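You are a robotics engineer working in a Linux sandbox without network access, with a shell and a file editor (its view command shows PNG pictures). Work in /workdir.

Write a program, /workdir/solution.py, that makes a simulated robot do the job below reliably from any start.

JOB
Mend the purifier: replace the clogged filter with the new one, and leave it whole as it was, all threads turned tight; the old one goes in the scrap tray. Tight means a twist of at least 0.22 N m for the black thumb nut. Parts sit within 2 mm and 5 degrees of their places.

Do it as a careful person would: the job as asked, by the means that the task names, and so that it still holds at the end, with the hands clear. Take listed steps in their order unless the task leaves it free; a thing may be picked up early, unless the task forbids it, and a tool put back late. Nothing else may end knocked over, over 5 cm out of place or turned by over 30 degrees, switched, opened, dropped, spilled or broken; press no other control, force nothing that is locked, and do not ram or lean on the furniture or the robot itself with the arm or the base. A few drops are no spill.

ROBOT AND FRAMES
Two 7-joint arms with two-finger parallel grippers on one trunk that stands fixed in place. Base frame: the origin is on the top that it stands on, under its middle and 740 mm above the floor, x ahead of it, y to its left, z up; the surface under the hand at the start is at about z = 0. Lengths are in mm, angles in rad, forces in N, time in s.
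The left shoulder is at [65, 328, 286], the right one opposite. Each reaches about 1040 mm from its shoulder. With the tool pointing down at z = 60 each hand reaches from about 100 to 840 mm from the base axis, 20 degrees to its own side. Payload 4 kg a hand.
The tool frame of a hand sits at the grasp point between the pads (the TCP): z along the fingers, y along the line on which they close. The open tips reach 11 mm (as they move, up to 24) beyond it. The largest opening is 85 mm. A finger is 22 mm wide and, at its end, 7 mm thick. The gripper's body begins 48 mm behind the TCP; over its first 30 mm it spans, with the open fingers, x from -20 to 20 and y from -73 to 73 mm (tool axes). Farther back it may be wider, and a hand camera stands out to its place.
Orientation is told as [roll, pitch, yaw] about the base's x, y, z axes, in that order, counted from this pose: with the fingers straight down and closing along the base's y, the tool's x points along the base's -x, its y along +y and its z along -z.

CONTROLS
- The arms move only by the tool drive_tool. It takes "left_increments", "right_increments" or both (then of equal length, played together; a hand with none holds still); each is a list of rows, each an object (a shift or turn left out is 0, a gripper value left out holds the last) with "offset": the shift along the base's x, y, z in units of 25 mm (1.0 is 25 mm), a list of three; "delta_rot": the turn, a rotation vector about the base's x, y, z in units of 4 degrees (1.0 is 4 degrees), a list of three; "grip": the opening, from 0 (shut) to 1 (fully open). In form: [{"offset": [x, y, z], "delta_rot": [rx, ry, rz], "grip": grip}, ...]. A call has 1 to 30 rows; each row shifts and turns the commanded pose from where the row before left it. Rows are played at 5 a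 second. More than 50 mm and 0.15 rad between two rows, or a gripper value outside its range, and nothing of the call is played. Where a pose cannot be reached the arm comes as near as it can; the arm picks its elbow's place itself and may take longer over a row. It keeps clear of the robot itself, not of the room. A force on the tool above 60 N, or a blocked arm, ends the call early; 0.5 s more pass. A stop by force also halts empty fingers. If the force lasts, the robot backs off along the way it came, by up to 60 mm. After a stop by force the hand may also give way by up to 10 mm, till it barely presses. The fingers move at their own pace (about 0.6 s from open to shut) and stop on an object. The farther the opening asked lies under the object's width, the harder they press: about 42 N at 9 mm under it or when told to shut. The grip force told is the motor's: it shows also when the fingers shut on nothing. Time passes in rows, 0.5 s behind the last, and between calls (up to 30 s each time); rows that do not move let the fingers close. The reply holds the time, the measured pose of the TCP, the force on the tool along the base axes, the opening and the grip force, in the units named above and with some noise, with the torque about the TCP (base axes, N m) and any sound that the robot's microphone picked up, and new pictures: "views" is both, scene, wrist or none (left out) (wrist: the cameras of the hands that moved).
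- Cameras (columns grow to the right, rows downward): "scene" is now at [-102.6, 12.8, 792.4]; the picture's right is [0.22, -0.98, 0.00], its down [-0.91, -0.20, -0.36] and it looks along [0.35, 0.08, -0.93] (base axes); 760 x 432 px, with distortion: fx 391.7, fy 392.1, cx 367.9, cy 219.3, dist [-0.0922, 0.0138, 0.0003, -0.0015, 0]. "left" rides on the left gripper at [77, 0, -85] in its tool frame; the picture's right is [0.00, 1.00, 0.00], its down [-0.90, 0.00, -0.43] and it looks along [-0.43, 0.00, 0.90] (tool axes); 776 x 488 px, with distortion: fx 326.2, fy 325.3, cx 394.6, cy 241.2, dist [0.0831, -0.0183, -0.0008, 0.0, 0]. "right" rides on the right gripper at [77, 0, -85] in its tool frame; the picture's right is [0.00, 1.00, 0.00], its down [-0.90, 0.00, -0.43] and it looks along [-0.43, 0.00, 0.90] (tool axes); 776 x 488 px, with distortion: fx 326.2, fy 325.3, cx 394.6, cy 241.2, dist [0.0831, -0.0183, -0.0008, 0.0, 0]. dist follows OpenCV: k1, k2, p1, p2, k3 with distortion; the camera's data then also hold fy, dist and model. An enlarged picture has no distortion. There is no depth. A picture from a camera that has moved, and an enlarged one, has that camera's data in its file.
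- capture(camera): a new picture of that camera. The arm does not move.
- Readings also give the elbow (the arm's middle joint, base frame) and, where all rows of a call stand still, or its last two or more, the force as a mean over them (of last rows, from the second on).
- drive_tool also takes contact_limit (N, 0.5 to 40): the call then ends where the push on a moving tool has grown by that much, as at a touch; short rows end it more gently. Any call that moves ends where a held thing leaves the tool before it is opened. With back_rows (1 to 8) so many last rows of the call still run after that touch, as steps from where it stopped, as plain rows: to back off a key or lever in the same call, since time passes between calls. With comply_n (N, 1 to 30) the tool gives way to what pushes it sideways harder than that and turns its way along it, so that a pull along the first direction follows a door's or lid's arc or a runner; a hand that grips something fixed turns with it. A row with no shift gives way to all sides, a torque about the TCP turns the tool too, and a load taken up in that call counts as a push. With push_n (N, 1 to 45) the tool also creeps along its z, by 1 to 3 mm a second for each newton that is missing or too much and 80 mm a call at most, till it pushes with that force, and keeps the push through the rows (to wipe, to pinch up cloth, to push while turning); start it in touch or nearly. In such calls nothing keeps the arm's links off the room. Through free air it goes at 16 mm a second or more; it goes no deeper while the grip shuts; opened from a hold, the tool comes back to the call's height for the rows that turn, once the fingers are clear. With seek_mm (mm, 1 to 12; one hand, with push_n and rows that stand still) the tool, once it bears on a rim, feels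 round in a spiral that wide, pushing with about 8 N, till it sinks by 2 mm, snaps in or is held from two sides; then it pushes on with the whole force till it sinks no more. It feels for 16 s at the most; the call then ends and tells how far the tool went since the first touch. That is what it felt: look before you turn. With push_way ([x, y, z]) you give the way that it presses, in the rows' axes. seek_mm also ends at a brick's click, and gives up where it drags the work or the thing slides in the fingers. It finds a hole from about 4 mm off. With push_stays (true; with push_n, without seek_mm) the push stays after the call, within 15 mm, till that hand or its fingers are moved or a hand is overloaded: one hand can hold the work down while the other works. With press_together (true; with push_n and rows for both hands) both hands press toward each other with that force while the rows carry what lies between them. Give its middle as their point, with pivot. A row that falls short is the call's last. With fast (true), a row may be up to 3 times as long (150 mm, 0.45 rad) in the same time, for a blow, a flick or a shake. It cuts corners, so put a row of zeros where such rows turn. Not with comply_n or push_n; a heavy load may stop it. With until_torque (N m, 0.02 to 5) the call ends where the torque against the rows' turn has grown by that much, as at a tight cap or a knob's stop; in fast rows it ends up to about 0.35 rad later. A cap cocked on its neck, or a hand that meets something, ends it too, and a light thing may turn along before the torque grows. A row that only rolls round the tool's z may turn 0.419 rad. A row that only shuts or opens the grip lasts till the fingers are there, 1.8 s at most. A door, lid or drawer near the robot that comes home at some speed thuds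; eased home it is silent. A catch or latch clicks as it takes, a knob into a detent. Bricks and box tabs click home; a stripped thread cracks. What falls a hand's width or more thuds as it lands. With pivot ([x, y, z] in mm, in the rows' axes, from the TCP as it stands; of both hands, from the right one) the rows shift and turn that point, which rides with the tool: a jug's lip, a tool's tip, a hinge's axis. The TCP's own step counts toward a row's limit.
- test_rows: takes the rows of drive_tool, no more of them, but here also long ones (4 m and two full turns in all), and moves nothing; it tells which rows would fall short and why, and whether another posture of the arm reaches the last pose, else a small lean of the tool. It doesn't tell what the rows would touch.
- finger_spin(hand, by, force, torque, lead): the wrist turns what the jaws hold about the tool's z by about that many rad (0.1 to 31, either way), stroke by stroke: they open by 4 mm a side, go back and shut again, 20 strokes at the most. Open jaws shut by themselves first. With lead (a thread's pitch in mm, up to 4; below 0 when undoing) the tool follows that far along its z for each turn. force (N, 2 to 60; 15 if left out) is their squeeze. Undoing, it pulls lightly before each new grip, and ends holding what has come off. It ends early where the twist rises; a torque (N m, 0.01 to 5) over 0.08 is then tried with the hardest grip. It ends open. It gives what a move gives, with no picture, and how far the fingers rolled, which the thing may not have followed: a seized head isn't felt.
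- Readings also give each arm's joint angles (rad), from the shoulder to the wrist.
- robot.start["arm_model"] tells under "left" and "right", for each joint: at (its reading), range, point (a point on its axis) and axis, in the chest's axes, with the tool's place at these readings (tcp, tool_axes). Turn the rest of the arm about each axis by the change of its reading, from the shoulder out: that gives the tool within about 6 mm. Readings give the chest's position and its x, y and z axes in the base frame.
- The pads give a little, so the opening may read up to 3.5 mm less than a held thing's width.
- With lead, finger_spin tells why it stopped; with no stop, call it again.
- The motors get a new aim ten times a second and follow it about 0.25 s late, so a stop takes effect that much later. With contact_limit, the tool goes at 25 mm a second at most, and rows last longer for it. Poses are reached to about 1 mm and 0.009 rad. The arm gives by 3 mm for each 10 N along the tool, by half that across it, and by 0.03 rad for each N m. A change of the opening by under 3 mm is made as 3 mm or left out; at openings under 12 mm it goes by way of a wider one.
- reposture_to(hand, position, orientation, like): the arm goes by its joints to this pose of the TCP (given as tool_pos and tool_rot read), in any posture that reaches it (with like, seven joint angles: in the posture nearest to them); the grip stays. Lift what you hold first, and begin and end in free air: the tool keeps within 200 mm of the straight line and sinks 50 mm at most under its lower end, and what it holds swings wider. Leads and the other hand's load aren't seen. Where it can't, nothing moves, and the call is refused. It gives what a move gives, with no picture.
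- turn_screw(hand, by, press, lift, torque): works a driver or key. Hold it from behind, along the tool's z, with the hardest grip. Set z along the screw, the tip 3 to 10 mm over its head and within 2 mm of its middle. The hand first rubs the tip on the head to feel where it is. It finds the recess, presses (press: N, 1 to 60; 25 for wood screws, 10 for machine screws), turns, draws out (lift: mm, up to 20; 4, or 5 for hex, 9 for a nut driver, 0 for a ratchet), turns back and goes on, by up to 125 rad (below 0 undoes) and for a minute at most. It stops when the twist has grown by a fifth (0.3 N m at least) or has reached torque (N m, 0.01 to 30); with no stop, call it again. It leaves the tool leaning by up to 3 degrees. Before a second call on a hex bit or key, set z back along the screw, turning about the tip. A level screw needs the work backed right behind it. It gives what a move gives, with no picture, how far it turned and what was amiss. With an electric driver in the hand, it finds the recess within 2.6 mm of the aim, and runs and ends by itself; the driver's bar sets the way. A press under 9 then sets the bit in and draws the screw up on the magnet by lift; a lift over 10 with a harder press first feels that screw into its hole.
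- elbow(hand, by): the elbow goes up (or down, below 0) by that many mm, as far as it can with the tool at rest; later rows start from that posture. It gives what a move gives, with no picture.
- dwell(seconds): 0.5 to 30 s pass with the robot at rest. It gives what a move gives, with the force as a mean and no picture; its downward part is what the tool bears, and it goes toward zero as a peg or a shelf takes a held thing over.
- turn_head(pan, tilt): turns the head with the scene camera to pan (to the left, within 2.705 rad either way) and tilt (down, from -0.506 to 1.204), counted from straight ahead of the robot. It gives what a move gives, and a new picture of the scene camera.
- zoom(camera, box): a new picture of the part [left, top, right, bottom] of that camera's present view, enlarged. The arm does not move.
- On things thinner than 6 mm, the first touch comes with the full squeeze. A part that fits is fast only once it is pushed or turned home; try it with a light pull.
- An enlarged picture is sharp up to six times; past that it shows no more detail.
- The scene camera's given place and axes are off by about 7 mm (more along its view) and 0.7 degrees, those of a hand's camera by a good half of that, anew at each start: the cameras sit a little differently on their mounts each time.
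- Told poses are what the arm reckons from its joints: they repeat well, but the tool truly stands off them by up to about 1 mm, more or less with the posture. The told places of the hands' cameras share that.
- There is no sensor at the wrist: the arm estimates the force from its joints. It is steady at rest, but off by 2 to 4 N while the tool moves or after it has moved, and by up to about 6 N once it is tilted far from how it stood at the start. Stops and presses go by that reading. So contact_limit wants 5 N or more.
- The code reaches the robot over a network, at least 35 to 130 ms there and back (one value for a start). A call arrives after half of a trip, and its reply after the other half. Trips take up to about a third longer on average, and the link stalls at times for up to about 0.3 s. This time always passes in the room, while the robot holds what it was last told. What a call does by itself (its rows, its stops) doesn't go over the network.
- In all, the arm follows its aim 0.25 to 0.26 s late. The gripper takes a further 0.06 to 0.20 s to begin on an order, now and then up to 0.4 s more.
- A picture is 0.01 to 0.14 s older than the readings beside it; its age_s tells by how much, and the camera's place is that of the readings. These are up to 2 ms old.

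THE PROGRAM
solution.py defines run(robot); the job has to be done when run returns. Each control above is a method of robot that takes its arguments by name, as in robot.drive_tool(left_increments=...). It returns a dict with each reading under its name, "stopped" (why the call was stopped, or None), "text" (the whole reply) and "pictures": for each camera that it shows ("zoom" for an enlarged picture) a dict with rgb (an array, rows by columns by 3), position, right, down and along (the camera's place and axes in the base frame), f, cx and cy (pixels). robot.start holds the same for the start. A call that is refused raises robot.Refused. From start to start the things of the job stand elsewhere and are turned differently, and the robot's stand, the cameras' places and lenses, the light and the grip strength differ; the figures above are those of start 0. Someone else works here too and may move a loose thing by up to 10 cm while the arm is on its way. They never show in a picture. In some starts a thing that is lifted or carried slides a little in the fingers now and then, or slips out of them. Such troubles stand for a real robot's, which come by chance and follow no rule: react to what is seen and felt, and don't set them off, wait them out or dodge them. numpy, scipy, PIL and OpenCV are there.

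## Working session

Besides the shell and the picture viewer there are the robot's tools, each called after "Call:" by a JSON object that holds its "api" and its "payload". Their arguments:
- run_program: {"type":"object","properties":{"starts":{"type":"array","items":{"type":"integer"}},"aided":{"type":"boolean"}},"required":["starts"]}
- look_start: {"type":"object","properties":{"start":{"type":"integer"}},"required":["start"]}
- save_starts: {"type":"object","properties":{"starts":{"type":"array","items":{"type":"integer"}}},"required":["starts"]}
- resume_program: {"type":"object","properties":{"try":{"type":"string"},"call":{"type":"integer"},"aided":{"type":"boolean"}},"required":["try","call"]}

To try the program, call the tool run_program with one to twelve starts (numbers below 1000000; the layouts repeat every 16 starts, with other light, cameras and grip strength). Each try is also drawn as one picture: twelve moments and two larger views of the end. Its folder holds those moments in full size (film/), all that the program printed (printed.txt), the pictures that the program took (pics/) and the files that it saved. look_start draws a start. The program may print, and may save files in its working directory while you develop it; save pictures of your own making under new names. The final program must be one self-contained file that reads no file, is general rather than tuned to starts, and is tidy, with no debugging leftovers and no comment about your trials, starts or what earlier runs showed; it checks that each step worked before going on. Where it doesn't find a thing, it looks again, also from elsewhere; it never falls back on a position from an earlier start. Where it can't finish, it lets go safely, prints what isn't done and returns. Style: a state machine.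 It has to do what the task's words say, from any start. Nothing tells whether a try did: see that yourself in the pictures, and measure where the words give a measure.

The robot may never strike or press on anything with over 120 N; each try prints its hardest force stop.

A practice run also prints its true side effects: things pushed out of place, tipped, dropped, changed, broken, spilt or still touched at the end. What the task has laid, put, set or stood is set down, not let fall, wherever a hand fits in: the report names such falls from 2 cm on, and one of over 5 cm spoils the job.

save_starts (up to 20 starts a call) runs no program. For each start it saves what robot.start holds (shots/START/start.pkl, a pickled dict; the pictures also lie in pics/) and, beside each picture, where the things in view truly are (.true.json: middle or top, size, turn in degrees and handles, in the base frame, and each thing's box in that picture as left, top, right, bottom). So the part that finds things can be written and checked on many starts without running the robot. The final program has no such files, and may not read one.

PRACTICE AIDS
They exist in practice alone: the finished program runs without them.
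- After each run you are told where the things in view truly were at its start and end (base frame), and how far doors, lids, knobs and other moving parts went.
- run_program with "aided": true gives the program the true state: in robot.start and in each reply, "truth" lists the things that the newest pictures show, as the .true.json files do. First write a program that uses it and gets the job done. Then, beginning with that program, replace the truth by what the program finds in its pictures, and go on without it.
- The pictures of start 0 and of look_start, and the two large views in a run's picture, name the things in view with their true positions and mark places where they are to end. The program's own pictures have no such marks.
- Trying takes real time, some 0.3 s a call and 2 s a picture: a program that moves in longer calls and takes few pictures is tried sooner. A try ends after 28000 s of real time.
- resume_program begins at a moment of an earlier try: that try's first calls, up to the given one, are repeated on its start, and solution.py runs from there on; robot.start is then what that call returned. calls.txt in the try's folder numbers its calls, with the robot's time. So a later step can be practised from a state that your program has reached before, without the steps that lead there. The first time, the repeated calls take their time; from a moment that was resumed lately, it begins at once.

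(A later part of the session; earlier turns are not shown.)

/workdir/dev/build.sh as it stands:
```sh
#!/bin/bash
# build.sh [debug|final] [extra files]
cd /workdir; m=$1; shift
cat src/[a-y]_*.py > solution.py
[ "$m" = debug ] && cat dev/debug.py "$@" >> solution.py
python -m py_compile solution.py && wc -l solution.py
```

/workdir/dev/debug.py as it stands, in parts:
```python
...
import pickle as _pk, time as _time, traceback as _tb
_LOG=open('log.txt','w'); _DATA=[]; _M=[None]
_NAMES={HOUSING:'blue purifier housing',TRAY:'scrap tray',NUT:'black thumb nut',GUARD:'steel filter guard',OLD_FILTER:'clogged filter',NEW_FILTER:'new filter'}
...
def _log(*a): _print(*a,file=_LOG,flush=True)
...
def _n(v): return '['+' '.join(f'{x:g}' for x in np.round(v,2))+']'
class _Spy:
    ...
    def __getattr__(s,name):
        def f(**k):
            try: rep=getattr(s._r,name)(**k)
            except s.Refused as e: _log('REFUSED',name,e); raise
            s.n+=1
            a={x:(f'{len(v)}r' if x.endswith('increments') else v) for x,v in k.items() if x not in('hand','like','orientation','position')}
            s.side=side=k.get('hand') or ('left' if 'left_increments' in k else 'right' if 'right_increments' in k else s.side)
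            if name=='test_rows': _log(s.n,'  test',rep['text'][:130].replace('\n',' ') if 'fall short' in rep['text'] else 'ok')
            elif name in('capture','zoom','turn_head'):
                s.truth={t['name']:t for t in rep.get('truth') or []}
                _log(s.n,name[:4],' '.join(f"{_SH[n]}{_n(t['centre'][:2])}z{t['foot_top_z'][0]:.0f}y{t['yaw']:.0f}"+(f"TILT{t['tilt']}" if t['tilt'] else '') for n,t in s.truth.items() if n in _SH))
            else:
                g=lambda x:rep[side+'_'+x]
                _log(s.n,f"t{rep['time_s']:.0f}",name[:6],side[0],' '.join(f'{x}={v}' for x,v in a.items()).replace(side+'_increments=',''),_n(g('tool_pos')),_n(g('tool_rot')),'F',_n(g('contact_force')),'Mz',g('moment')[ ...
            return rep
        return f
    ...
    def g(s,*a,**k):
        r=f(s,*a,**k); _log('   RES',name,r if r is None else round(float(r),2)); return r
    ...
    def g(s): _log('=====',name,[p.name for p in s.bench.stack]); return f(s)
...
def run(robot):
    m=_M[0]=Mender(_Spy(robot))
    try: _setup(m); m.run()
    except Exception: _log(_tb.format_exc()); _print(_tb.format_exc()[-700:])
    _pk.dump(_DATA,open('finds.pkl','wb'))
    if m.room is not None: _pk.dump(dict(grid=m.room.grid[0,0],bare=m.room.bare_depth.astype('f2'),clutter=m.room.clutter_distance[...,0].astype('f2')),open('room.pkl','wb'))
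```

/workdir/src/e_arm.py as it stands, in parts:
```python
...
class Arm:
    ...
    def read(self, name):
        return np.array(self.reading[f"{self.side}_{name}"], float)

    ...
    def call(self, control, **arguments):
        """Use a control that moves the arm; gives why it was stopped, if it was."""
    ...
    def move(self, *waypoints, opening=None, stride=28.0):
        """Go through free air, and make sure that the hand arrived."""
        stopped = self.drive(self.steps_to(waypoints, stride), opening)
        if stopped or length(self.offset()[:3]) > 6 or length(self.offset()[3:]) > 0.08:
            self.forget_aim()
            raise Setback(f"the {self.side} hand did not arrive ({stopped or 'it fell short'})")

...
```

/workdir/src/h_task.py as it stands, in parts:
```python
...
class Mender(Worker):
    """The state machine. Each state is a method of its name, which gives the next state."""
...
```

```bash
cd /workdir; sed -n '/===== lift_guard/,$p' runs/032_start1/log.txt | cut -c1-190 | head -110
```

```text
===== lift_guard ['clogged filter', 'filter guard']
62   test ok
63 t311 drive_ r 6r [181.3 68.7 163.7] [-0 0 -0.98] F [0.4 1.9 0.5] Mz -0.05 gap 85.1 q7 0.6   
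64 capt H[182 70]z0y-106 F[86 211]z0y-39 G[182 70]z34y-106 N[206 202]z0y-94 T[151 -155]z0y-107
   FIND purifier housing r16 [181.1 69.7 0] yaw 73 tilt 0 sup 1.00 n1 err [-0.9 -0.3 0] 0.5s
   RES observe 0.52
65 t312 drive_ r 4r [180.8 69.5 117.3] [-0 0 -0.98] F [0.5 0.9 2.8] Mz 0.04 gap 85.1 q7 0.5   
66 t313 drive_ r 1r [180.9 69.5 117.8] [-0 0 -0.98] F [0.4 0.9 2.8] Mz 0.04 gap 85.1 q7 0.5   
67 capt H[182 70]z0y-106 F[86 211]z0y-39 G[182 70]z34y-106 N[206 202]z0y-94 O[182 70]z34y-106 T[151 -155]z0y-107
   FIND filter guard r16 [180.8 70 62] yaw 0 tilt 0 sup 0.77 n1 err [-1.2 -0 0] 0.4s
   RES observe 0.41
68 t314 drive_ r 1r [180.9 69.5 117.7] [-0 0 -0.98] F [0.7 1 2.8] Mz 0.04 gap 85.1 q7 0.5   
69 t318 drive_ r 15r contact_limit=10.0 [181 70 67.3] [-0 0 -0.98] F [0 0.6 1.5] Mz 0.08 gap 85.1 q7 0.5   
70 t320 drive_ r 1r [181 70 67.6] [-0 0 -0.98] F [0 0.5 1.7] Mz 0.08 gap 69.6 q7 0.5   
71 t321 drive_ r 5r [181.2 69.6 164.5] [0 0 -0.98] F [0.7 -0.3 -1.9] Mz -0.02 gap 25.3 q7 0.6  STOP stopped in row 5 (right hand): the held thing left the tool; the commanded pose is now the
PRINT Setback while trying to take the guard off: the filter guard has slipped out of the fingers
===== recover ['clogged filter']
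===== search ['clogged filter']
72 capt H[182 70]z0y-106 F[86 211]z0y-39 G[182 70]z34y-119 N[206 202]z0y-94 O[181 70]z34y-106 T[151 -155]z0y-107
   FIND filter guard r200 [181.1 69.9 62] yaw -0 tilt 0 sup 0.67 n1 err [-0.9 -0.1 0] 30.8s
73   test ok
74 t353 drive_ r 18r [181 69.6 164.7] [-0 0 -3.08] F [0.9 0.4 -0.1] Mz -0.01 gap 85.1 q7 -1.2   
75 capt H[182 70]z0y-106 F[86 211]z0y-39 G[182 70]z34y-119 N[206 202]z0y-94 T[151 -155]z0y-107
   FIND filter guard r40 [181.6 70.1 62] yaw 0 tilt 0 sup 0.62 n1 err [-0.4 0.1 0] 3.0s
76   test ok
77 t360 drive_ r 22r [181.2 69.9 164.7] [0 0 -0.46] F [0 -0.9 0.6] Mz 0.0 gap 85.1 q7 1.0   
78 capt H[182 70]z0y-106 F[86 211]z0y-39 G[182 70]z34y-119 N[206 202]z0y-94 O[181 70]z34y-106 T[151 -155]z0y-107
   FIND filter guard r40 [180.9 69.9 62] yaw -0 tilt 0 sup 0.73 n1 err [-1.1 -0.1 0] 2.2s
===== lift_guard ['clogged filter', 'filter guard']
79   test ok
80 t363 drive_ r 1r [181.2 69.9 164.7] [0 0 -0.46] F [0 -0.8 0.5] Mz -0.01 gap 85.1 q7 1.0   
81 capt H[182 70]z0y-106 F[86 211]z0y-39 G[182 70]z34y-119 N[206 202]z0y-94 O[181 70]z34y-106 T[151 -155]z0y-107
   FIND purifier housing r16 [181 69.4 0] yaw 73 tilt 0 sup 0.95 n1 err [-1 -0.6 0] 0.3s
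   RES observe 0.32
82 t365 drive_ r 4r [181.1 69.4 117.5] [-0 0 -0.46] F [-0.3 0 1] Mz 0.05 gap 85.1 q7 0.9   
83 t366 drive_ r 1r [181.3 69.5 118] [-0 0 -0.46] F [-0.3 0.1 1] Mz 0.06 gap 85.1 q7 0.9   
84 capt H[182 70]z0y-106 F[86 211]z0y-39 G[182 70]z34y-119 N[206 202]z0y-94 O[181 70]z34y-106 T[151 -155]z0y-107
   FIND filter guard r16 [180.7 69.9 62] yaw 0 tilt 0 sup 0.74 n1 err [-1.3 -0.1 0] 0.3s
   RES observe 0.47
85 t367 drive_ r 1r [181.3 69.5 117.9] [-0 0 -0.46] F [-0.3 0.1 1] Mz 0.07 gap 85.1 q7 0.9   
86 t367 drive_ r 1r [180.3 69.5 119.1] [-0 0 -0.46] F [0.5 0.4 -0.2] Mz -0.05 gap 85.1 q7 0.9   
87 t368 drive_ r 1r [180.4 70.5 118.2] [-0 0 -0.46] F [0.4 -0.2 0.6] Mz 0.02 gap 85.1 q7 0.9   
88 t369 drive_ r 1r [181.4 69.4 117.8] [-0 0 -0.46] F [-0.1 0.1 0.4] Mz 0.01 gap 85.1 q7 0.9   
89 t372 drive_ r 15r contact_limit=10.0 [180.5 69.8 68] [-0 0 -0.46] F [0 0.4 2.2] Mz 0.06 gap 85.1 q7 0.9   
90 t374 drive_ r 1r [180.4 69.7 68] [-0 0 -0.46] F [-0.3 -0.2 2.1] Mz 0.02 gap 70.1 q7 0.9   
91 t376 drive_ r 5r [181.6 69.7 165.3] [-0 0 -0.46] F [0.9 0.2 -2.2] Mz -0.09 gap 70.1 q7 1.0   
92   test ok
93 t379 drive_ r 12r [302.1 -183.7 165] [-0 0 -0.46] F [0.2 1 0] Mz 0.07 gap 70.1 q7 1.8   
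94 capt H[182 70]z0y-106 F[86 211]z0y-39 G[303 -184]z131y-119 N[206 202]z0y-94 T[151 -155]z0y-107
   LOAD filter guard  err [-0.7 0.2 -0] 0
95 t381 drive_ r 5r [301.1 -183.2 63.7] [-0 0 -0.46] F [0.7 -0.8 0.9] Mz 0.13 gap 70.1 q7 1.5   
96 t384 drive_ r 12r contact_limit=7.0 [302.3 -183.2 34.1] [-0 0 -0.46] F [2.8 1.2 2.1] Mz 0.14 gap 70.1 q7 1.4  STOP stopped in row 11 (right hand): the force on the tool changed by as much
   RES lower 0.1
97 t385 drive_ r 1r [302.3 -183.2 34.1] [-0 0 -0.46] F [2.8 1 2.4] Mz 0.14 gap 85.1 q7 1.4   
98 t387 drive_ r 7r [301.8 -183.4 165.4] [-0 0 -0.46] F [0 0.4 -1.1] Mz -0.05 gap 85.1 q7 1.8   
99 capt H[182 70]z0y-106 F[86 211]z0y-39 G[304 -183]z0y-119 N[206 202]z0y-94 T[151 -155]z0y-107
   FIND filter guard r16 [302.5 -183 28] yaw -26 tilt 0 sup 0.85 n1 err [-1.5 -0 0] 0.5s
   RES observe 0.27
===== scrap_old_filter ['clogged filter']
100   test ok
101   test ok
102 t392 drive_ r 21r [183.5 71 165.2] [0.01 -0.35 -2.82] F [-0.3 -1.6 0.1] Mz -0.06 gap 78.1 q7 -0.8   
103 capt H[182 70]z0y-106 F[86 211]z0y-39 G[304 -183]z0y-119 N[206 202]z0y-94 O[181 70]z34y-106 T[151 -155]z0y-107
   FIND purifier housing r16 [180.7 69.2 0] yaw 73 tilt 0 sup 0.96 n1 err [-1.3 -0.8 0] 0.1s
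   RES observe 0.37
104 t394 drive_ r 5r [183.9 70.3 104.7] [0.01 -0.35 -2.82] F [-0.9 1.6 2.2] Mz 0.17 gap 78.1 q7 -0.8   
105 capt H[182 70]z0y-106 F[86 211]z0y-39 G[304 -183]z0y-119 N[206 202]z0y-94 O[181 70]z34y-106 T[151 -155]z0y-107
   FIND clogged filter r16 [181.2 69.7 54] yaw 0 tilt 0 sup 0.81 n1 err [0.2 -0.3 0] 0.2s
   RES observe 0.67
106 t395 drive_ r 1r [184.1 71.1 104.7] [0.01 -0.35 -2.82] F [-0.8 0.1 1] Mz 0.06 gap 78.1 q7 -0.8   
107 t398 drive_ r 13r contact_limit=10.0 [184.1 70.7 65.5] [0.01 -0.35 -2.82] F [-0.8 -0.1 2.5] Mz 0.17 gap 78.1 q7 -0.8   
108 t400 drive_ r 1r [184.3 70.7 66.3] [0 -0.35 -2.81] F [-0.2 0.5 0.8] Mz 0.09 gap 55.2 q7 -0.8   
109 t402 drive_ r 5r [183.8 70.4 166.1] [0 -0.35 -2.81] F [0.3 1.1 -1.7] Mz 0.04 gap 55.2 q7 -0.8   
110   test ok
111 t404 drive_ r 9r [153.3 -150.4 165.1] [0 -0.35 -2.82] F [-1.5 2.1 0.6] Mz 0.15 gap 54.7 q7 -0.5   
112 capt H[182 70]z0y-106 F[86 211]z0y-39 G[304 -183]z0y-119 N[206 202]z0y-94 O[153 -150]z130y-105 T[151 -155]z0y-107
   LOAD clogged filter CHANGED [1.84 0 4.51] 0.02 err [-2.6 -1.4 -2.1] 0
   FIND scrap tray r16 none err None 0.6s
   FIND scrap tray r130 none err None 0.5s
PRINT Setback while trying to put the clogged filter in the scrap tray: the scrap tray is not in sight
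===== recover []
===== search []
113   test ok
114 t409 drive_ r 14r [276.6 -36.4 165.4] [0 -0.33 -1.25] F [-0.7 -1.7 -0.6] Mz 0.15 gap 54.7 q7 0.4   
115 capt H[182 70]z0y-106 F[86 211]z0y-39 G[304 -183]z0y-119 N[206 202]z0y-94 O[278 -37]z130y-16TILT1 T[151 -155]z0y-107
   LOAD clogged filter  err [-0.5 -2 -1.8] 1
116 t411 drive_ r 5r [276.6 -36.7 67] [-0 -0.33 -1.24] F [-0.1 -1.4 2.7] Mz 0.11 gap 54.7 q7 0.2   
117 t414 drive_ r 12r contact_limit=7.0 [276.4 -36.3 35.7] [0 -0.33 -1.25] F [-0.8 1.4 3.8] Mz 0.0 gap 54.7 q7 0.2  STOP stopped in row 12 (right hand): the force on the tool changed by as m
   RES lower -1.57
118 t415 drive_ r 1r [276.5 -36.3 35.5] [0 -0.33 -1.25] F [-0.6 1.5 3.2] Mz 0.01 gap 72.0 q7 0.2   
119 t417 drive_ r 7r [276.2 -37 165.4] [0 -0.33 -1.25] F [-0.4 -0.9 -0.9] Mz 0.0 gap 72.0 q7 0.4   
120 capt H[182 70]z0y-106 F[86 211]z0y-39 G[304 -183]z0y-119 N[206 202]z0y-94 O[277 -36]z0y-15 T[151 -155]z0y-107
   FIND clogged filter r16 [276.3 -36.8 20] yaw -71 tilt 0 sup 0.96 n2 err [-0.7 -0.8 0] 0.3s
   RES observe 2.33
121 capt H[182 70]z0y-106 F[86 211]z0y-39 G[304 -183]z0y-119 N[206 202]z0y-94 O[277 -36]z0y-15 T[151 -155]z0y-107
   FIND scrap tray r200 none err None 0.7s
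122 t421 drive_ r 8r [276.3 -37.1 400.2] [0 -0.32 -1.24] F [0 -1.8 -0.7] Mz 0.04 gap 72.0 q7 0.6   
123 t423 repost r  [400.2 -330.6 615.8] [-0 0.5 3.14] F [2.6 1 -0.6] Mz -0.19 gap 72.0 q7 0.0   
124 t424 drive_ r 1r [400.2 -329.6 615.9] [0 0.5 3.14] F [2.2 0.2 -1.1] Mz -0.12 gap 20.0 q7 0.0   
125 turn H[182 70]z0y-106 F[86 211]z0y-39 G[304 -183]z0y-119 N[206 202]z0y-94 O[277 -36]z0y-15
   FIND scrap tray r440 [150.1 -150.8 0] yaw 73 tilt 0 sup 0.72 n1 err None 0.8s
126   test ok
127 t431 drive_ r 21r [149.8 -149.7 165.8] [0 -0 2.88] F [1.5 -0.1 0.9] Mz 0.05 gap 84.8 q7 -1.3   
128 capt H[182 70]z0y-106 F[86 211]z0y-39 G[304 -183]z0y-119 N[206 202]z0y-94 O[277 -36]z0y-15 T[151 -155]z0y-107
   FIND scrap tray r40 [151 -155.2 0] yaw 72 tilt 0 sup 0.95 n1 err [-0 -0.2 0] 0.7s
129   test ok
130 t438 drive_ r 27r [150.4 -151.1 165.6] [0 -0 -0.52] F [0.5 0.9 1.4] Mz -0.03 gap 84.8 q7 0.4   
131 capt H[182 70]z0y-106 F[86 211]z0y-39 G[304 -183]z0y-119 N[206 202]z0y-94 O[277 -36]z0y-15 T[151 -155]z0y-107
   FIND scrap tray r40 [150.4 -155.7 0] yaw 72 tilt 0 sup 0.78 n1 err [-0.6 -0.7 0] 0.7s
===== scrap_old_filter []
```

View /workdir/runs/032_start1/film.png

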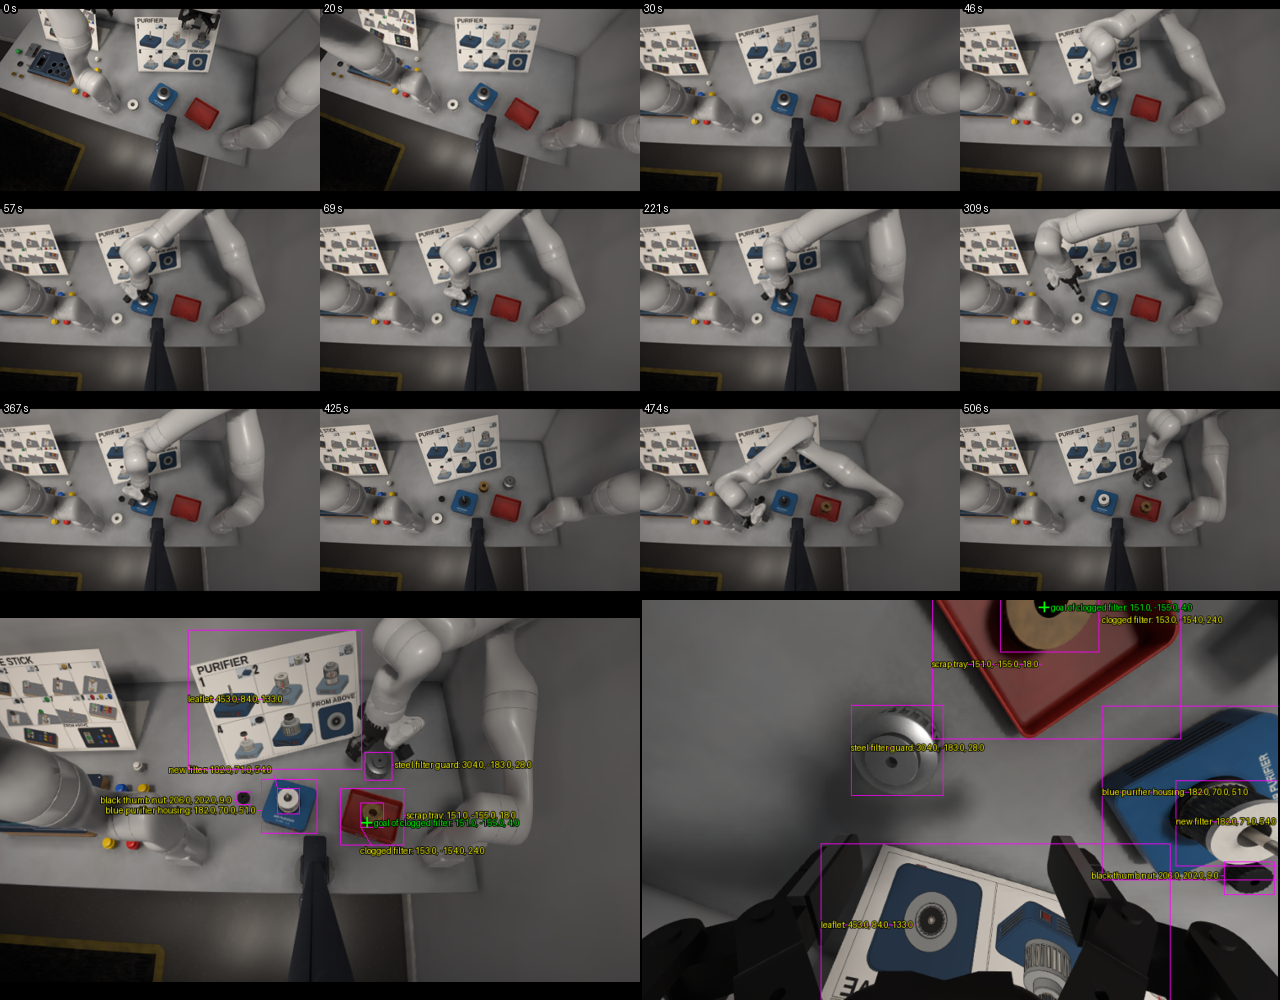

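```bash
cd /workdir; sed -n '/^131 /,$p' runs/032_start1/log.txt | grep -v "FIND\|RES" | cut -c1-190 | head -80; ls runs/032_start1; head -c 1500 runs/032_start1/calls.txt
```

```text
131 capt H[182 70]z0y-106 F[86 211]z0y-39 G[304 -183]z0y-119 N[206 202]z0y-94 O[277 -36]z0y-15 T[151 -155]z0y-107
===== scrap_old_filter []
132   test ok
133   test ok
134 t441 drive_ r 8r [276.9 -36.8 166.6] [0 0.34 -0.51] F [-0.5 -1.3 0.2] Mz -0.05 gap 78.1 q7 0.9   
135 capt H[182 70]z0y-106 F[86 211]z0y-39 G[304 -183]z0y-119 N[206 202]z0y-94 O[277 -36]z0y-15 T[151 -155]z0y-107
136 t443 drive_ r 6r [277.5 -38.5 71.2] [0 0.35 -0.52] F [0.2 2.8 0.6] Mz 0.23 gap 78.1 q7 0.8   
137 t444 drive_ r 1r [278.7 -38.5 71.2] [0.01 0.35 -0.52] F [-0.4 2.3 0.7] Mz 0.19 gap 78.1 q7 0.8   
138 t445 drive_ r 1r [277.7 -38.3 70] [0.01 0.35 -0.52] F [0.3 2.2 1] Mz 0.19 gap 78.1 q7 0.8   
139 t445 drive_ r 1r [278.6 -38.5 70.1] [0 0.35 -0.52] F [-0.2 1.8 1.3] Mz 0.12 gap 78.1 q7 0.8   
140 capt H[182 70]z0y-106 F[86 211]z0y-39 G[304 -183]z0y-119 N[206 202]z0y-94 O[277 -36]z0y-15 T[151 -155]z0y-107
141 t446 drive_ r 1r [278.5 -38.4 70.1] [0.01 0.35 -0.52] F [-0.1 1.8 1.3] Mz 0.12 gap 78.1 q7 0.8   
142 t450 drive_ r 13r contact_limit=10.0 [278.2 -37.9 31.8] [0 0.35 -0.53] F [1.3 1.3 1.5] Mz 0.28 gap 78.1 q7 0.8   
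143 t451 drive_ r 1r [278.2 -37.8 32.1] [0 0.35 -0.53] F [1.3 1.4 1.5] Mz 0.28 gap 55.7 q7 0.8   
144 t453 drive_ r 7r [273.9 -35 164.1] [0 0.35 -0.51] F [-0.7 0.3 -2.7] Mz -0.09 gap 55.7 q7 0.9   
145   test ok
146 t454 drive_ r 8r [261.5 -44.9 165.1] [0.01 0.34 -0.43] F [-0.2 2.8 -1.1] Mz 0.06 gap 55.7 q7 0.9  STOP stopped in row 3 (right hand): the arm was blocked (forearm on something outside); 
PRINT Setback while trying to put the clogged filter in the scrap tray: the right hand did not arrive (stopped in row 3 (right hand): the arm was blocked (forearm on something outside); the 
===== recover []
===== scrap_old_filter []
147   test ok
148 t456 drive_ r 8r [153.9 -153.7 164.7] [0 0.35 0.35] F [-0.2 0.5 0.2] Mz 0.08 gap 55.7 q7 1.3   
149 capt H[182 70]z0y-106 F[86 211]z0y-39 G[304 -183]z0y-119 N[206 202]z0y-94 O[152 -154]z132y35 T[151 -155]z0y-107
   LOAD clogged filter  err [-1 -0.7 -0.4] 0
150 t459 drive_ r 6r [153.6 -154.9 84.6] [0 0.35 0.35] F [-0.5 0.8 2.7] Mz 0.28 gap 55.7 q7 1.2   
151 t463 drive_ r 16r contact_limit=7.0 [154.3 -154 36.2] [0 0.35 0.35] F [-1.5 0.5 3.5] Mz 0.13 gap 55.7 q7 1.2  STOP stopped in row 15 (right hand): the force on the tool changed by as muc
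152 t464 drive_ r 1r [154.2 -154 36.1] [0 0.35 0.35] F [-1.1 0.2 3.1] Mz 0.11 gap 72.3 q7 1.2   
153 t466 drive_ r 7r [154.6 -154.6 165] [-0 0.35 0.36] F [-1.7 -0.2 -0.7] Mz -0.03 gap 72.3 q7 1.3   
154 capt H[182 70]z0y-106 F[86 211]z0y-39 G[304 -183]z0y-119 N[206 202]z0y-94 O[153 -154]z4y35 T[151 -155]z0y-107
===== fit_new_filter []
155   test ok
156   test ok
157 t470 drive_ r 15r [87.4 207.3 164.5] [-0 0 1.14] F [0.7 -2.1 -0.4] Mz 0.08 gap 78.4 q7 2.0   
158 capt H[182 70]z0y-106 F[86 211]z0y-39 G[304 -183]z0y-119 N[206 202]z0y-94 O[153 -154]z4y35 T[151 -155]z0y-107
159 t472 drive_ r 6r [84.5 210.1 71] [-0 0 1.14] F [-0.2 -0.7 1.8] Mz 0.06 gap 78.4 q7 1.9   
160 t473 drive_ r 1r [85.6 210 71.1] [-0 0 1.14] F [-0.1 -0.9 1.7] Mz 0.06 gap 78.4 q7 1.9   
161 capt H[182 70]z0y-106 F[86 211]z0y-39 G[304 -183]z0y-119 N[206 202]z0y-94 O[153 -154]z4y35 T[151 -155]z0y-107
162 t474 drive_ r 1r [85.5 210 71.1] [-0 0 1.14] F [-0.1 -0.8 1.6] Mz 0.06 gap 78.4 q7 1.9   
163 t477 drive_ r 13r contact_limit=10.0 [85.7 209.8 32.7] [-0 0 1.14] F [1.4 -0.2 1.9] Mz 0.1 gap 78.4 q7 1.9   
164 t479 drive_ r 1r [85.6 209.8 32.7] [-0 0 1.14] F [1.5 -0.8 1.9] Mz 0.08 gap 55.2 q7 1.9   
165 t481 drive_ r 7r [85.3 210 165.8] [-0 0 1.14] F [1 -0.5 -2.3] Mz -0.14 gap 55.2 q7 2.0   
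166   test ok
167 t483 drive_ r 9r [180.9 68.9 165.6] [-0 0 0.88] F [-0.6 1.1 2.3] Mz 0.03 gap 55.2 q7 1.7   
168 capt H[182 70]z0y-106 F[182 70]z133y-53 G[304 -183]z0y-119 N[206 202]z0y-94 O[153 -154]z4y35 T[151 -155]z0y-107
   LOAD new filter  err [-1 -0.9 -0.1] 0
169 t484 drive_ r 1r [180.4 69.3 151.5] [-0 0 0.88] F [-0.2 -0.5 3.2] Mz -0.03 gap 55.2 q7 1.7   
170 t485 drive_ r 1r [181.9 69.3 151.2] [-0 0 0.88] F [-0.1 -0.7 3.2] Mz -0.05 gap 55.2 q7 1.7   
171 t486 drive_ r 1r [181 69.2 150.3] [-0 0 0.88] F [0.4 -0.4 3.2] Mz -0.04 gap 55.2 q7 1.7   
172 t491 drive_ r 23r contact_limit=7.0 [180.7 69.6 66.5] [-0 0 0.88] F [0.8 0.8 1.2] Mz 0.07 gap 55.2 q7 1.6  STOP stopped in row 23 (right hand): the force on the tool changed by as much a
173 t493 drive_ r 1r [180.8 69.7 66.5] [-0 0 0.87] F [0.6 0.9 0.8] Mz 0.04 gap 72.0 q7 1.6   
174 t494 drive_ r 5r [180.9 69.7 164.7] [-0 0 0.87] F [0 1.5 -1.9] Mz -0.04 gap 72.0 q7 1.7   
175 capt H[182 70]z0y-106 F[182 71]z34y-54 G[304 -183]z0y-119 N[206 202]z0y-94 O[153 -154]z4y35 T[151 -155]z0y-107
===== fit_guard ['new filter']
176   test ok
177   test ok
178 t498 drive_ r 12r [271.2 -120.3 165.6] [0 -0 0.5] F [2.2 0.3 0] Mz -0.01 gap 85.1 q7 1.5  STOP stopped in row 10 (right hand): the arm was blocked (forearm on something outside); the com
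PRINT Setback while trying to put the guard back: the right hand did not arrive (stopped in row 10 (right hand): the arm was blocked (forearm on something outside); the commanded pose is now
===== recover ['new filter']
===== fit_guard ['new filter']
179   test ok
180   test ok
181 t500 drive_ r 4r [274.5 -129.2 166.9] [0 -0.01 0.52] F [0.4 0.3 -0.2] Mz -0.08 gap 85.1 q7 1.5  STOP stopped in row 3 (right hand): the arm was blocked (forearm on something outside); th
PRINT Setback while trying to put the guard back: the right hand did not arrive (stopped in row 3 (right hand): the arm was blocked (forearm on something outside); the commanded pose is now 
===== recover ['new filter']
===== fit_guard ['new filter']
182   test ok
183   test ok
184 t501 drive_ r 4r [274.1 -130.4 167.6] [-0 -0.01 0.54] F [1.3 0.2 -0.3] Mz -0.01 gap 85.1 q7 1.5  STOP stopped in row 2 (right hand): the arm was blocked (forearm on something outside); t
PRINT Setback while trying to put the guard back: the right hand did not arrive (stopped in row 2 (right hand): the arm was blocked (forearm on something outside); the commanded pose is now 
===== recover ['new filter']
===== fit_guard ['new filter']
185   test ok
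186   test ok
187 t502 drive_ r 4r [274.6 -131.8 168.1] [-0.01 -0.01 0.56] F [1 -0.1 -0.6] Mz 0.0 gap 85.1 q7 1.5  STOP stopped in row 2 (right hand): the arm was blocked (forearm on something outside); t
PRINT Setback while trying to put the guard back: the right hand did not arrive (stopped in row 2 (right hand): the arm was blocked (forearm on something outside); the commanded pose is now 
===== recover ['new filter']
===== fit_guard ['new filter']
188   test ok
189   test ok
190 t503 drive_ r 4r [274.6 -133.7 167.9] [-0.01 -0.02 0.58] F [2.1 -1.1 -0.4] Mz 0.06 gap 85.1 q7 1.6  STOP stopped in row 2 (right hand): the arm was blocked (forearm on something outside)
calls.txt
film
film.png
finds.pkl
log.txt
pics
printed.txt
room.pkl
solution.py
1 1.6 s drive_tool
2 9.9 s reposture_to
3 11.2 s drive_tool
4 12.3 s drive_tool
5 19.8 s reposture_to
6 21.0 s drive_tool
7 22.2 s turn_head
8 29.8 s test_rows
9 34.7 s drive_tool
10 34.7 s capture
11 35.2 s test_rows
12 36.5 s drive_tool
13 36.6 s capture
14 37.2 s test_rows
15 40.9 s drive_tool
16 41.0 s capture
17 41.7 s test_rows
18 45.9 s drive_tool
19 45.9 s capture
20 46.4 s test_rows
21 47.8 s drive_tool
22 47.8 s capture
23 49.0 s test_rows
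24 52.4 s drive_tool
25 52.4 s capture
26 53.5 s drive_tool
27 54.2 s drive_tool
28 54.9 s drive_tool
29 57.5 s drive_tool
30 59.1 s drive_tool
31 60.1 s drive_tool
32 61.0 s drive_tool
33 62.0 s drive_tool
34 63.0 s drive_tool
35 63.9 s drive_tool
36 64.8 s drive_tool
37 65.8 s drive_tool
38 66.8 s drive_tool
39 67.7 s drive_tool
40 68.6 s drive_tool
41 69.6 s drive_tool
42 70.8 s drive_tool
43 72.4 s drive_tool
44 73.1 s drive_tool
45 147.3 s finger_spin
46 148.0 s drive_tool
47 221.1 s finger_spin
48 221.8 s drive_tool
49 292.9 s finger_spin
50 293.6 s drive_tool
51 294.8 s drive_tool
52 294.9 s test_rows
53 297.4 s drive_tool
54 297.4 s capture
55 299.5 s drive_tool
56 302.7 s drive_tool
57 302.7 s capture
58 304.6 s drive_tool
59 306.6 s drive_tool
60 308.6 s drive_tool
61 308.6 s capture
62 309.0 s test_rows
63 310.8 s drive_tool
64 310.8 s capture
65 312.4 s drive_tool
66 313.2 s drive_tool
67 313.2 s capture
68 314.2 s drive_tool
69 317.8 s drive_tool
70 319.6 s drive_tool
71 321.1 s drive_tool
72 321.2 s capture
73 348.7 
```

View /workdir/runs/032_start3/film.png

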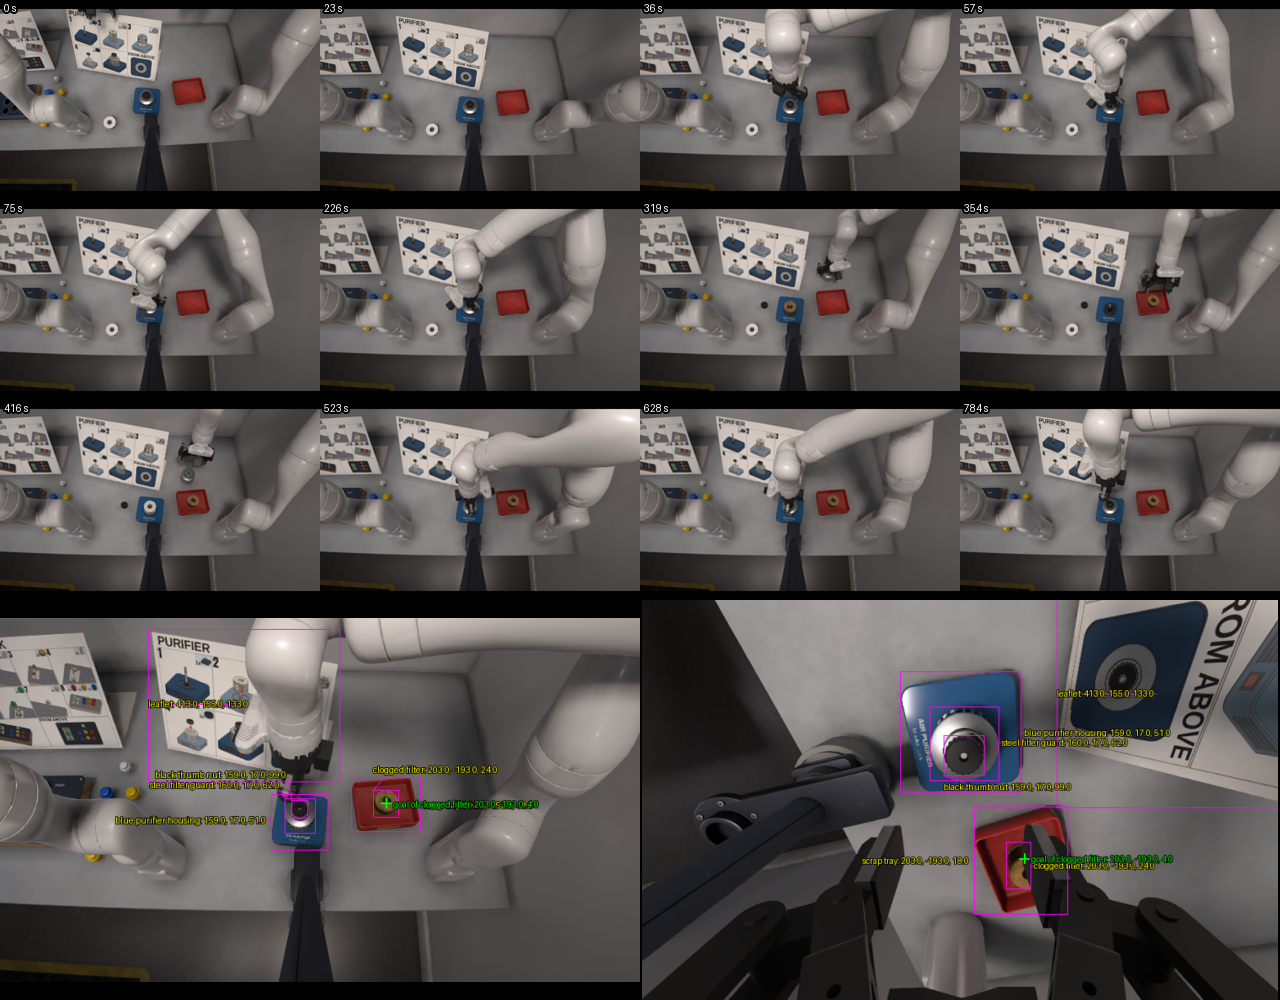

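```bash
cd /workdir; python - <<'EOF'
p='dev/debug.py'; s=open(p).read()
s=s.replace("""'q7',round(g('joint angles')[6],1),""","""'q7',round(g('joint angles')[6],1),'E',_n(np.round(g('elbow'))),""")
s=s.replace("""                g=lambda x:rep[side+'_'+x]
""","""                g=lambda x:rep[side+'_'+x]
                _Q.append((s.n,name,side,g('joint angles'),g('elbow'),g('tool_pos'),g('tool_rot'),rep['stopped']))
""")
s=s.replace("_DATA=[];","_DATA=[]; _Q=[];")
s=s.replace("    _pk.dump(_DATA,open('finds.pkl','wb'))","    _pk.dump(_DATA,open('finds.pkl','wb')); _pk.dump(_Q,open('joints.pkl','wb'))")
open(p,'w').write(s)
EOF
cat > /tmp/x.py <<'EOF'

def run(robot):
    m=_M[0]=Mender(_Spy(robot)); arm=m.arms[1]; r=m.robot
    def q(tag): _log(tag,arm.read('joint angles'),arm.read('elbow'))
    q('start'); _log(robot.start['arm_model']['right'])
    def up(by=300):
        arm.call('elbow',hand='right',by=by); q('up'); _log(arm.reading['text'][-300:].replace('\n',' | '))
    up(); up()
    for p in ([304,-183,165,0.5,0],[304,-183,165,-1.5,0],[182,70,165,-1.5,0],[182,70,165,1.0,0],[86,211,165,1.0,0],[304,-183,165,1.0,0],[150,-150,165,0.3,0.35]):
        arm.move(np.array(p,float)); q('moved'); up()
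EOF
dev/build.sh debug /tmp/x.py
```

```text
1666 solution.py
```

Call:
{"api": "resume_program", "payload": {"try": "032_start1", "call": 178, "aided": true}}

```text
start 1: the program crashed; ended at 502 s after 3 calls; force stops 0; side effects: none; picture: runs/033_start1/film.png
truly, at the start (base frame, mm): blue purifier housing middle [182.0, 70.0, 51.0], turned -107.0 degrees; new filter middle [86.0, 211.0, 20.0], turned -39.0 degrees; steel filter guard middle [182.0, 70.0, 62.0], turned -107.0 degrees; black thumb nut middle [182.0, 70.0, 99.0], turned -107.0 degrees; clogged filter middle [182.0, 70.0, 54.0], turned -107.0 degrees; scrap top [151.0, -155.0, 4.0], turned -107.0 degrees; leaflet middle [453.0, 84.0, 133.0], turned -74.0 degrees; small white push button middle [303.0, 530.0, 18.0], turned -90.0 degrees; yellow push button middle [228.0, 495.0, 18.0], turned -90.0 degrees; leaflet middle [466.0, 770.0, 133.0], turned -90.0 degrees; scrap tray middle [151.0, -155.0, 18.0], turned -107.0 degrees; red push button middle [68.0, 495.0, 18.0], turned -90.0 degrees
truly, at the end (base frame, mm): blue purifier housing middle [182.0, 70.0, 51.0], turned -106.0 degrees; new filter middle [182.0, 71.0, 54.0], turned -54.0 degrees; steel filter guard middle [304.0, -183.0, 28.0], turned -119.0 degrees; black thumb nut middle [206.0, 202.0, 9.0], turned -94.0 degrees; clogged filter middle [153.0, -154.0, 24.0], turned 35.0 degrees; scrap top [151.0, -155.0, 4.0], turned -107.0 degrees; scrap tray middle [151.0, -155.0, 18.0], turned -107.0 degrees; leaflet middle [453.0, 84.0, 133.0], turned -74.0 degrees
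Traceback (most recent call last):
  File "solution.py", line 1666, in run
    arm.move(np.array(p,float)); q('moved'); up()
    ~~~~~~~~^^^^^^^^^^^^^^^^^^^
  File "solution.py", line 791, in move
    raise Setback(f"the {self.side} hand did not arrive ({stopped or 'it fell short'})")
<run_path>.Setback: the right hand did not arrive (stopped in row 2 (right hand): the arm was blocked (forearm on something outside); the commanded pose is now the measured one)
```

```bash
cd /workdir; cat runs/033_start1/log.txt | cut -c1-1500
```

```text
start [-0.086  1.213 -1.957  2.159  1.065  1.667  1.468] [ 449.  -377.9  439. ]
{'at': [0.84631, 0.35762, 0.05166, 1.30062, -0.0199, 1.48318, 2.3445], 'range': [[-3.05433, 3.05433], [-2.19911, 2.19911], [-3.05433, 3.05433], [0.03491, 2.53073], [-3.05433, 3.05433], [-2.04204, 2.04204], [-3.05433, 3.05433]], 'point': [[60.0, -330.0, -128.3], [64.0, -333.6, 0.0], [117.6, -282.6, 197.1], [161.9, -223.0, 394.0], [302.5, -70.2, 375.8], [376.2, 5.4, 366.6], [376.0, 5.8, 199.2]], 'axis': [[0.0, 0.0, 1.0], [-0.7488, 0.6628, 0.0], [-0.232, -0.2622, -0.9367], [-0.7157, 0.6981, -0.0181], [-0.6967, -0.712, 0.0869], [-0.7146, 0.6995, 0.0017], [0.0008, -0.0016, 1.0]], 'slides': [False, False, False, False, False, False, False], 'tcp': [375.8, 6.0, 57.1], 'tool_axes': [[-1.0, 0.0011, 0.0008], [0.0011, 1.0, 0.0016], [-0.0008, 0.0016, -1.0]]}
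1 t500 elbow r by=300 [267.6 -118 163.4] [-0 -0 0.51] F [0.8 0.4 -0.4] Mz -0.02 gap 85.1 q7 1.6 E [419 -392 497]  STOP stopped (right hand): the arm was blocked (forearm on something outside); the commanded pose is now the measured one 
up [-0.133  1.059 -1.82   2.162  1.018  1.48   1.581] [ 418.8 -392.   496.9]
.0, -0.1, 285.8] | chest axes: [[1.0, -0.0001, 0.0], [0.0001, 1.0, 0.0], [0.0, 0.0, 1.0]] | head pan, tilt: [0.002, 1.199] | hardest press of base, trunk or arm so far: 59 N | stops so far: 3 | stopped (right hand): the arm was blocked (forearm on something outside); the commanded pose is now the measured one
2 t501 elbow r by=300 [264.6 -116.7 161.9] [-0.01 -0 0.52] F [1 1.2 -0.7] Mz 0.04 gap 85.1 q7 1.7 E [385 -395 546]  STOP stopped (right hand): the arm was blocked (forearm on something outside); the commanded pose is now the measured one 
up [-0.161  0.92  -1.702  2.166  0.956  1.321  1.691] [ 385.1 -394.9  546.1]
.0, -0.1, 285.8] | chest axes: [[1.0, -0.0001, 0.0], [0.0001, 1.0, 0.0], [0.0, 0.0, 1.0]] | head pan, tilt: [0.002, 1.199] | hardest press of base, trunk or arm so far: 59 N | stops so far: 4 | stopped (right hand): the arm was blocked (forearm on something outside); the commanded pose is now the measured one
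3 t502 drive_ r 4r [264.7 -117.9 162.6] [-0.01 -0 0.53] F [1.1 1.3 0.2] Mz -0.02 gap 85.1 q7 1.7 E [384 -396 546]  STOP stopped in row 2 (right hand): the arm was blocked (forearm on something outside); the commanded pose is now the measured one 
```

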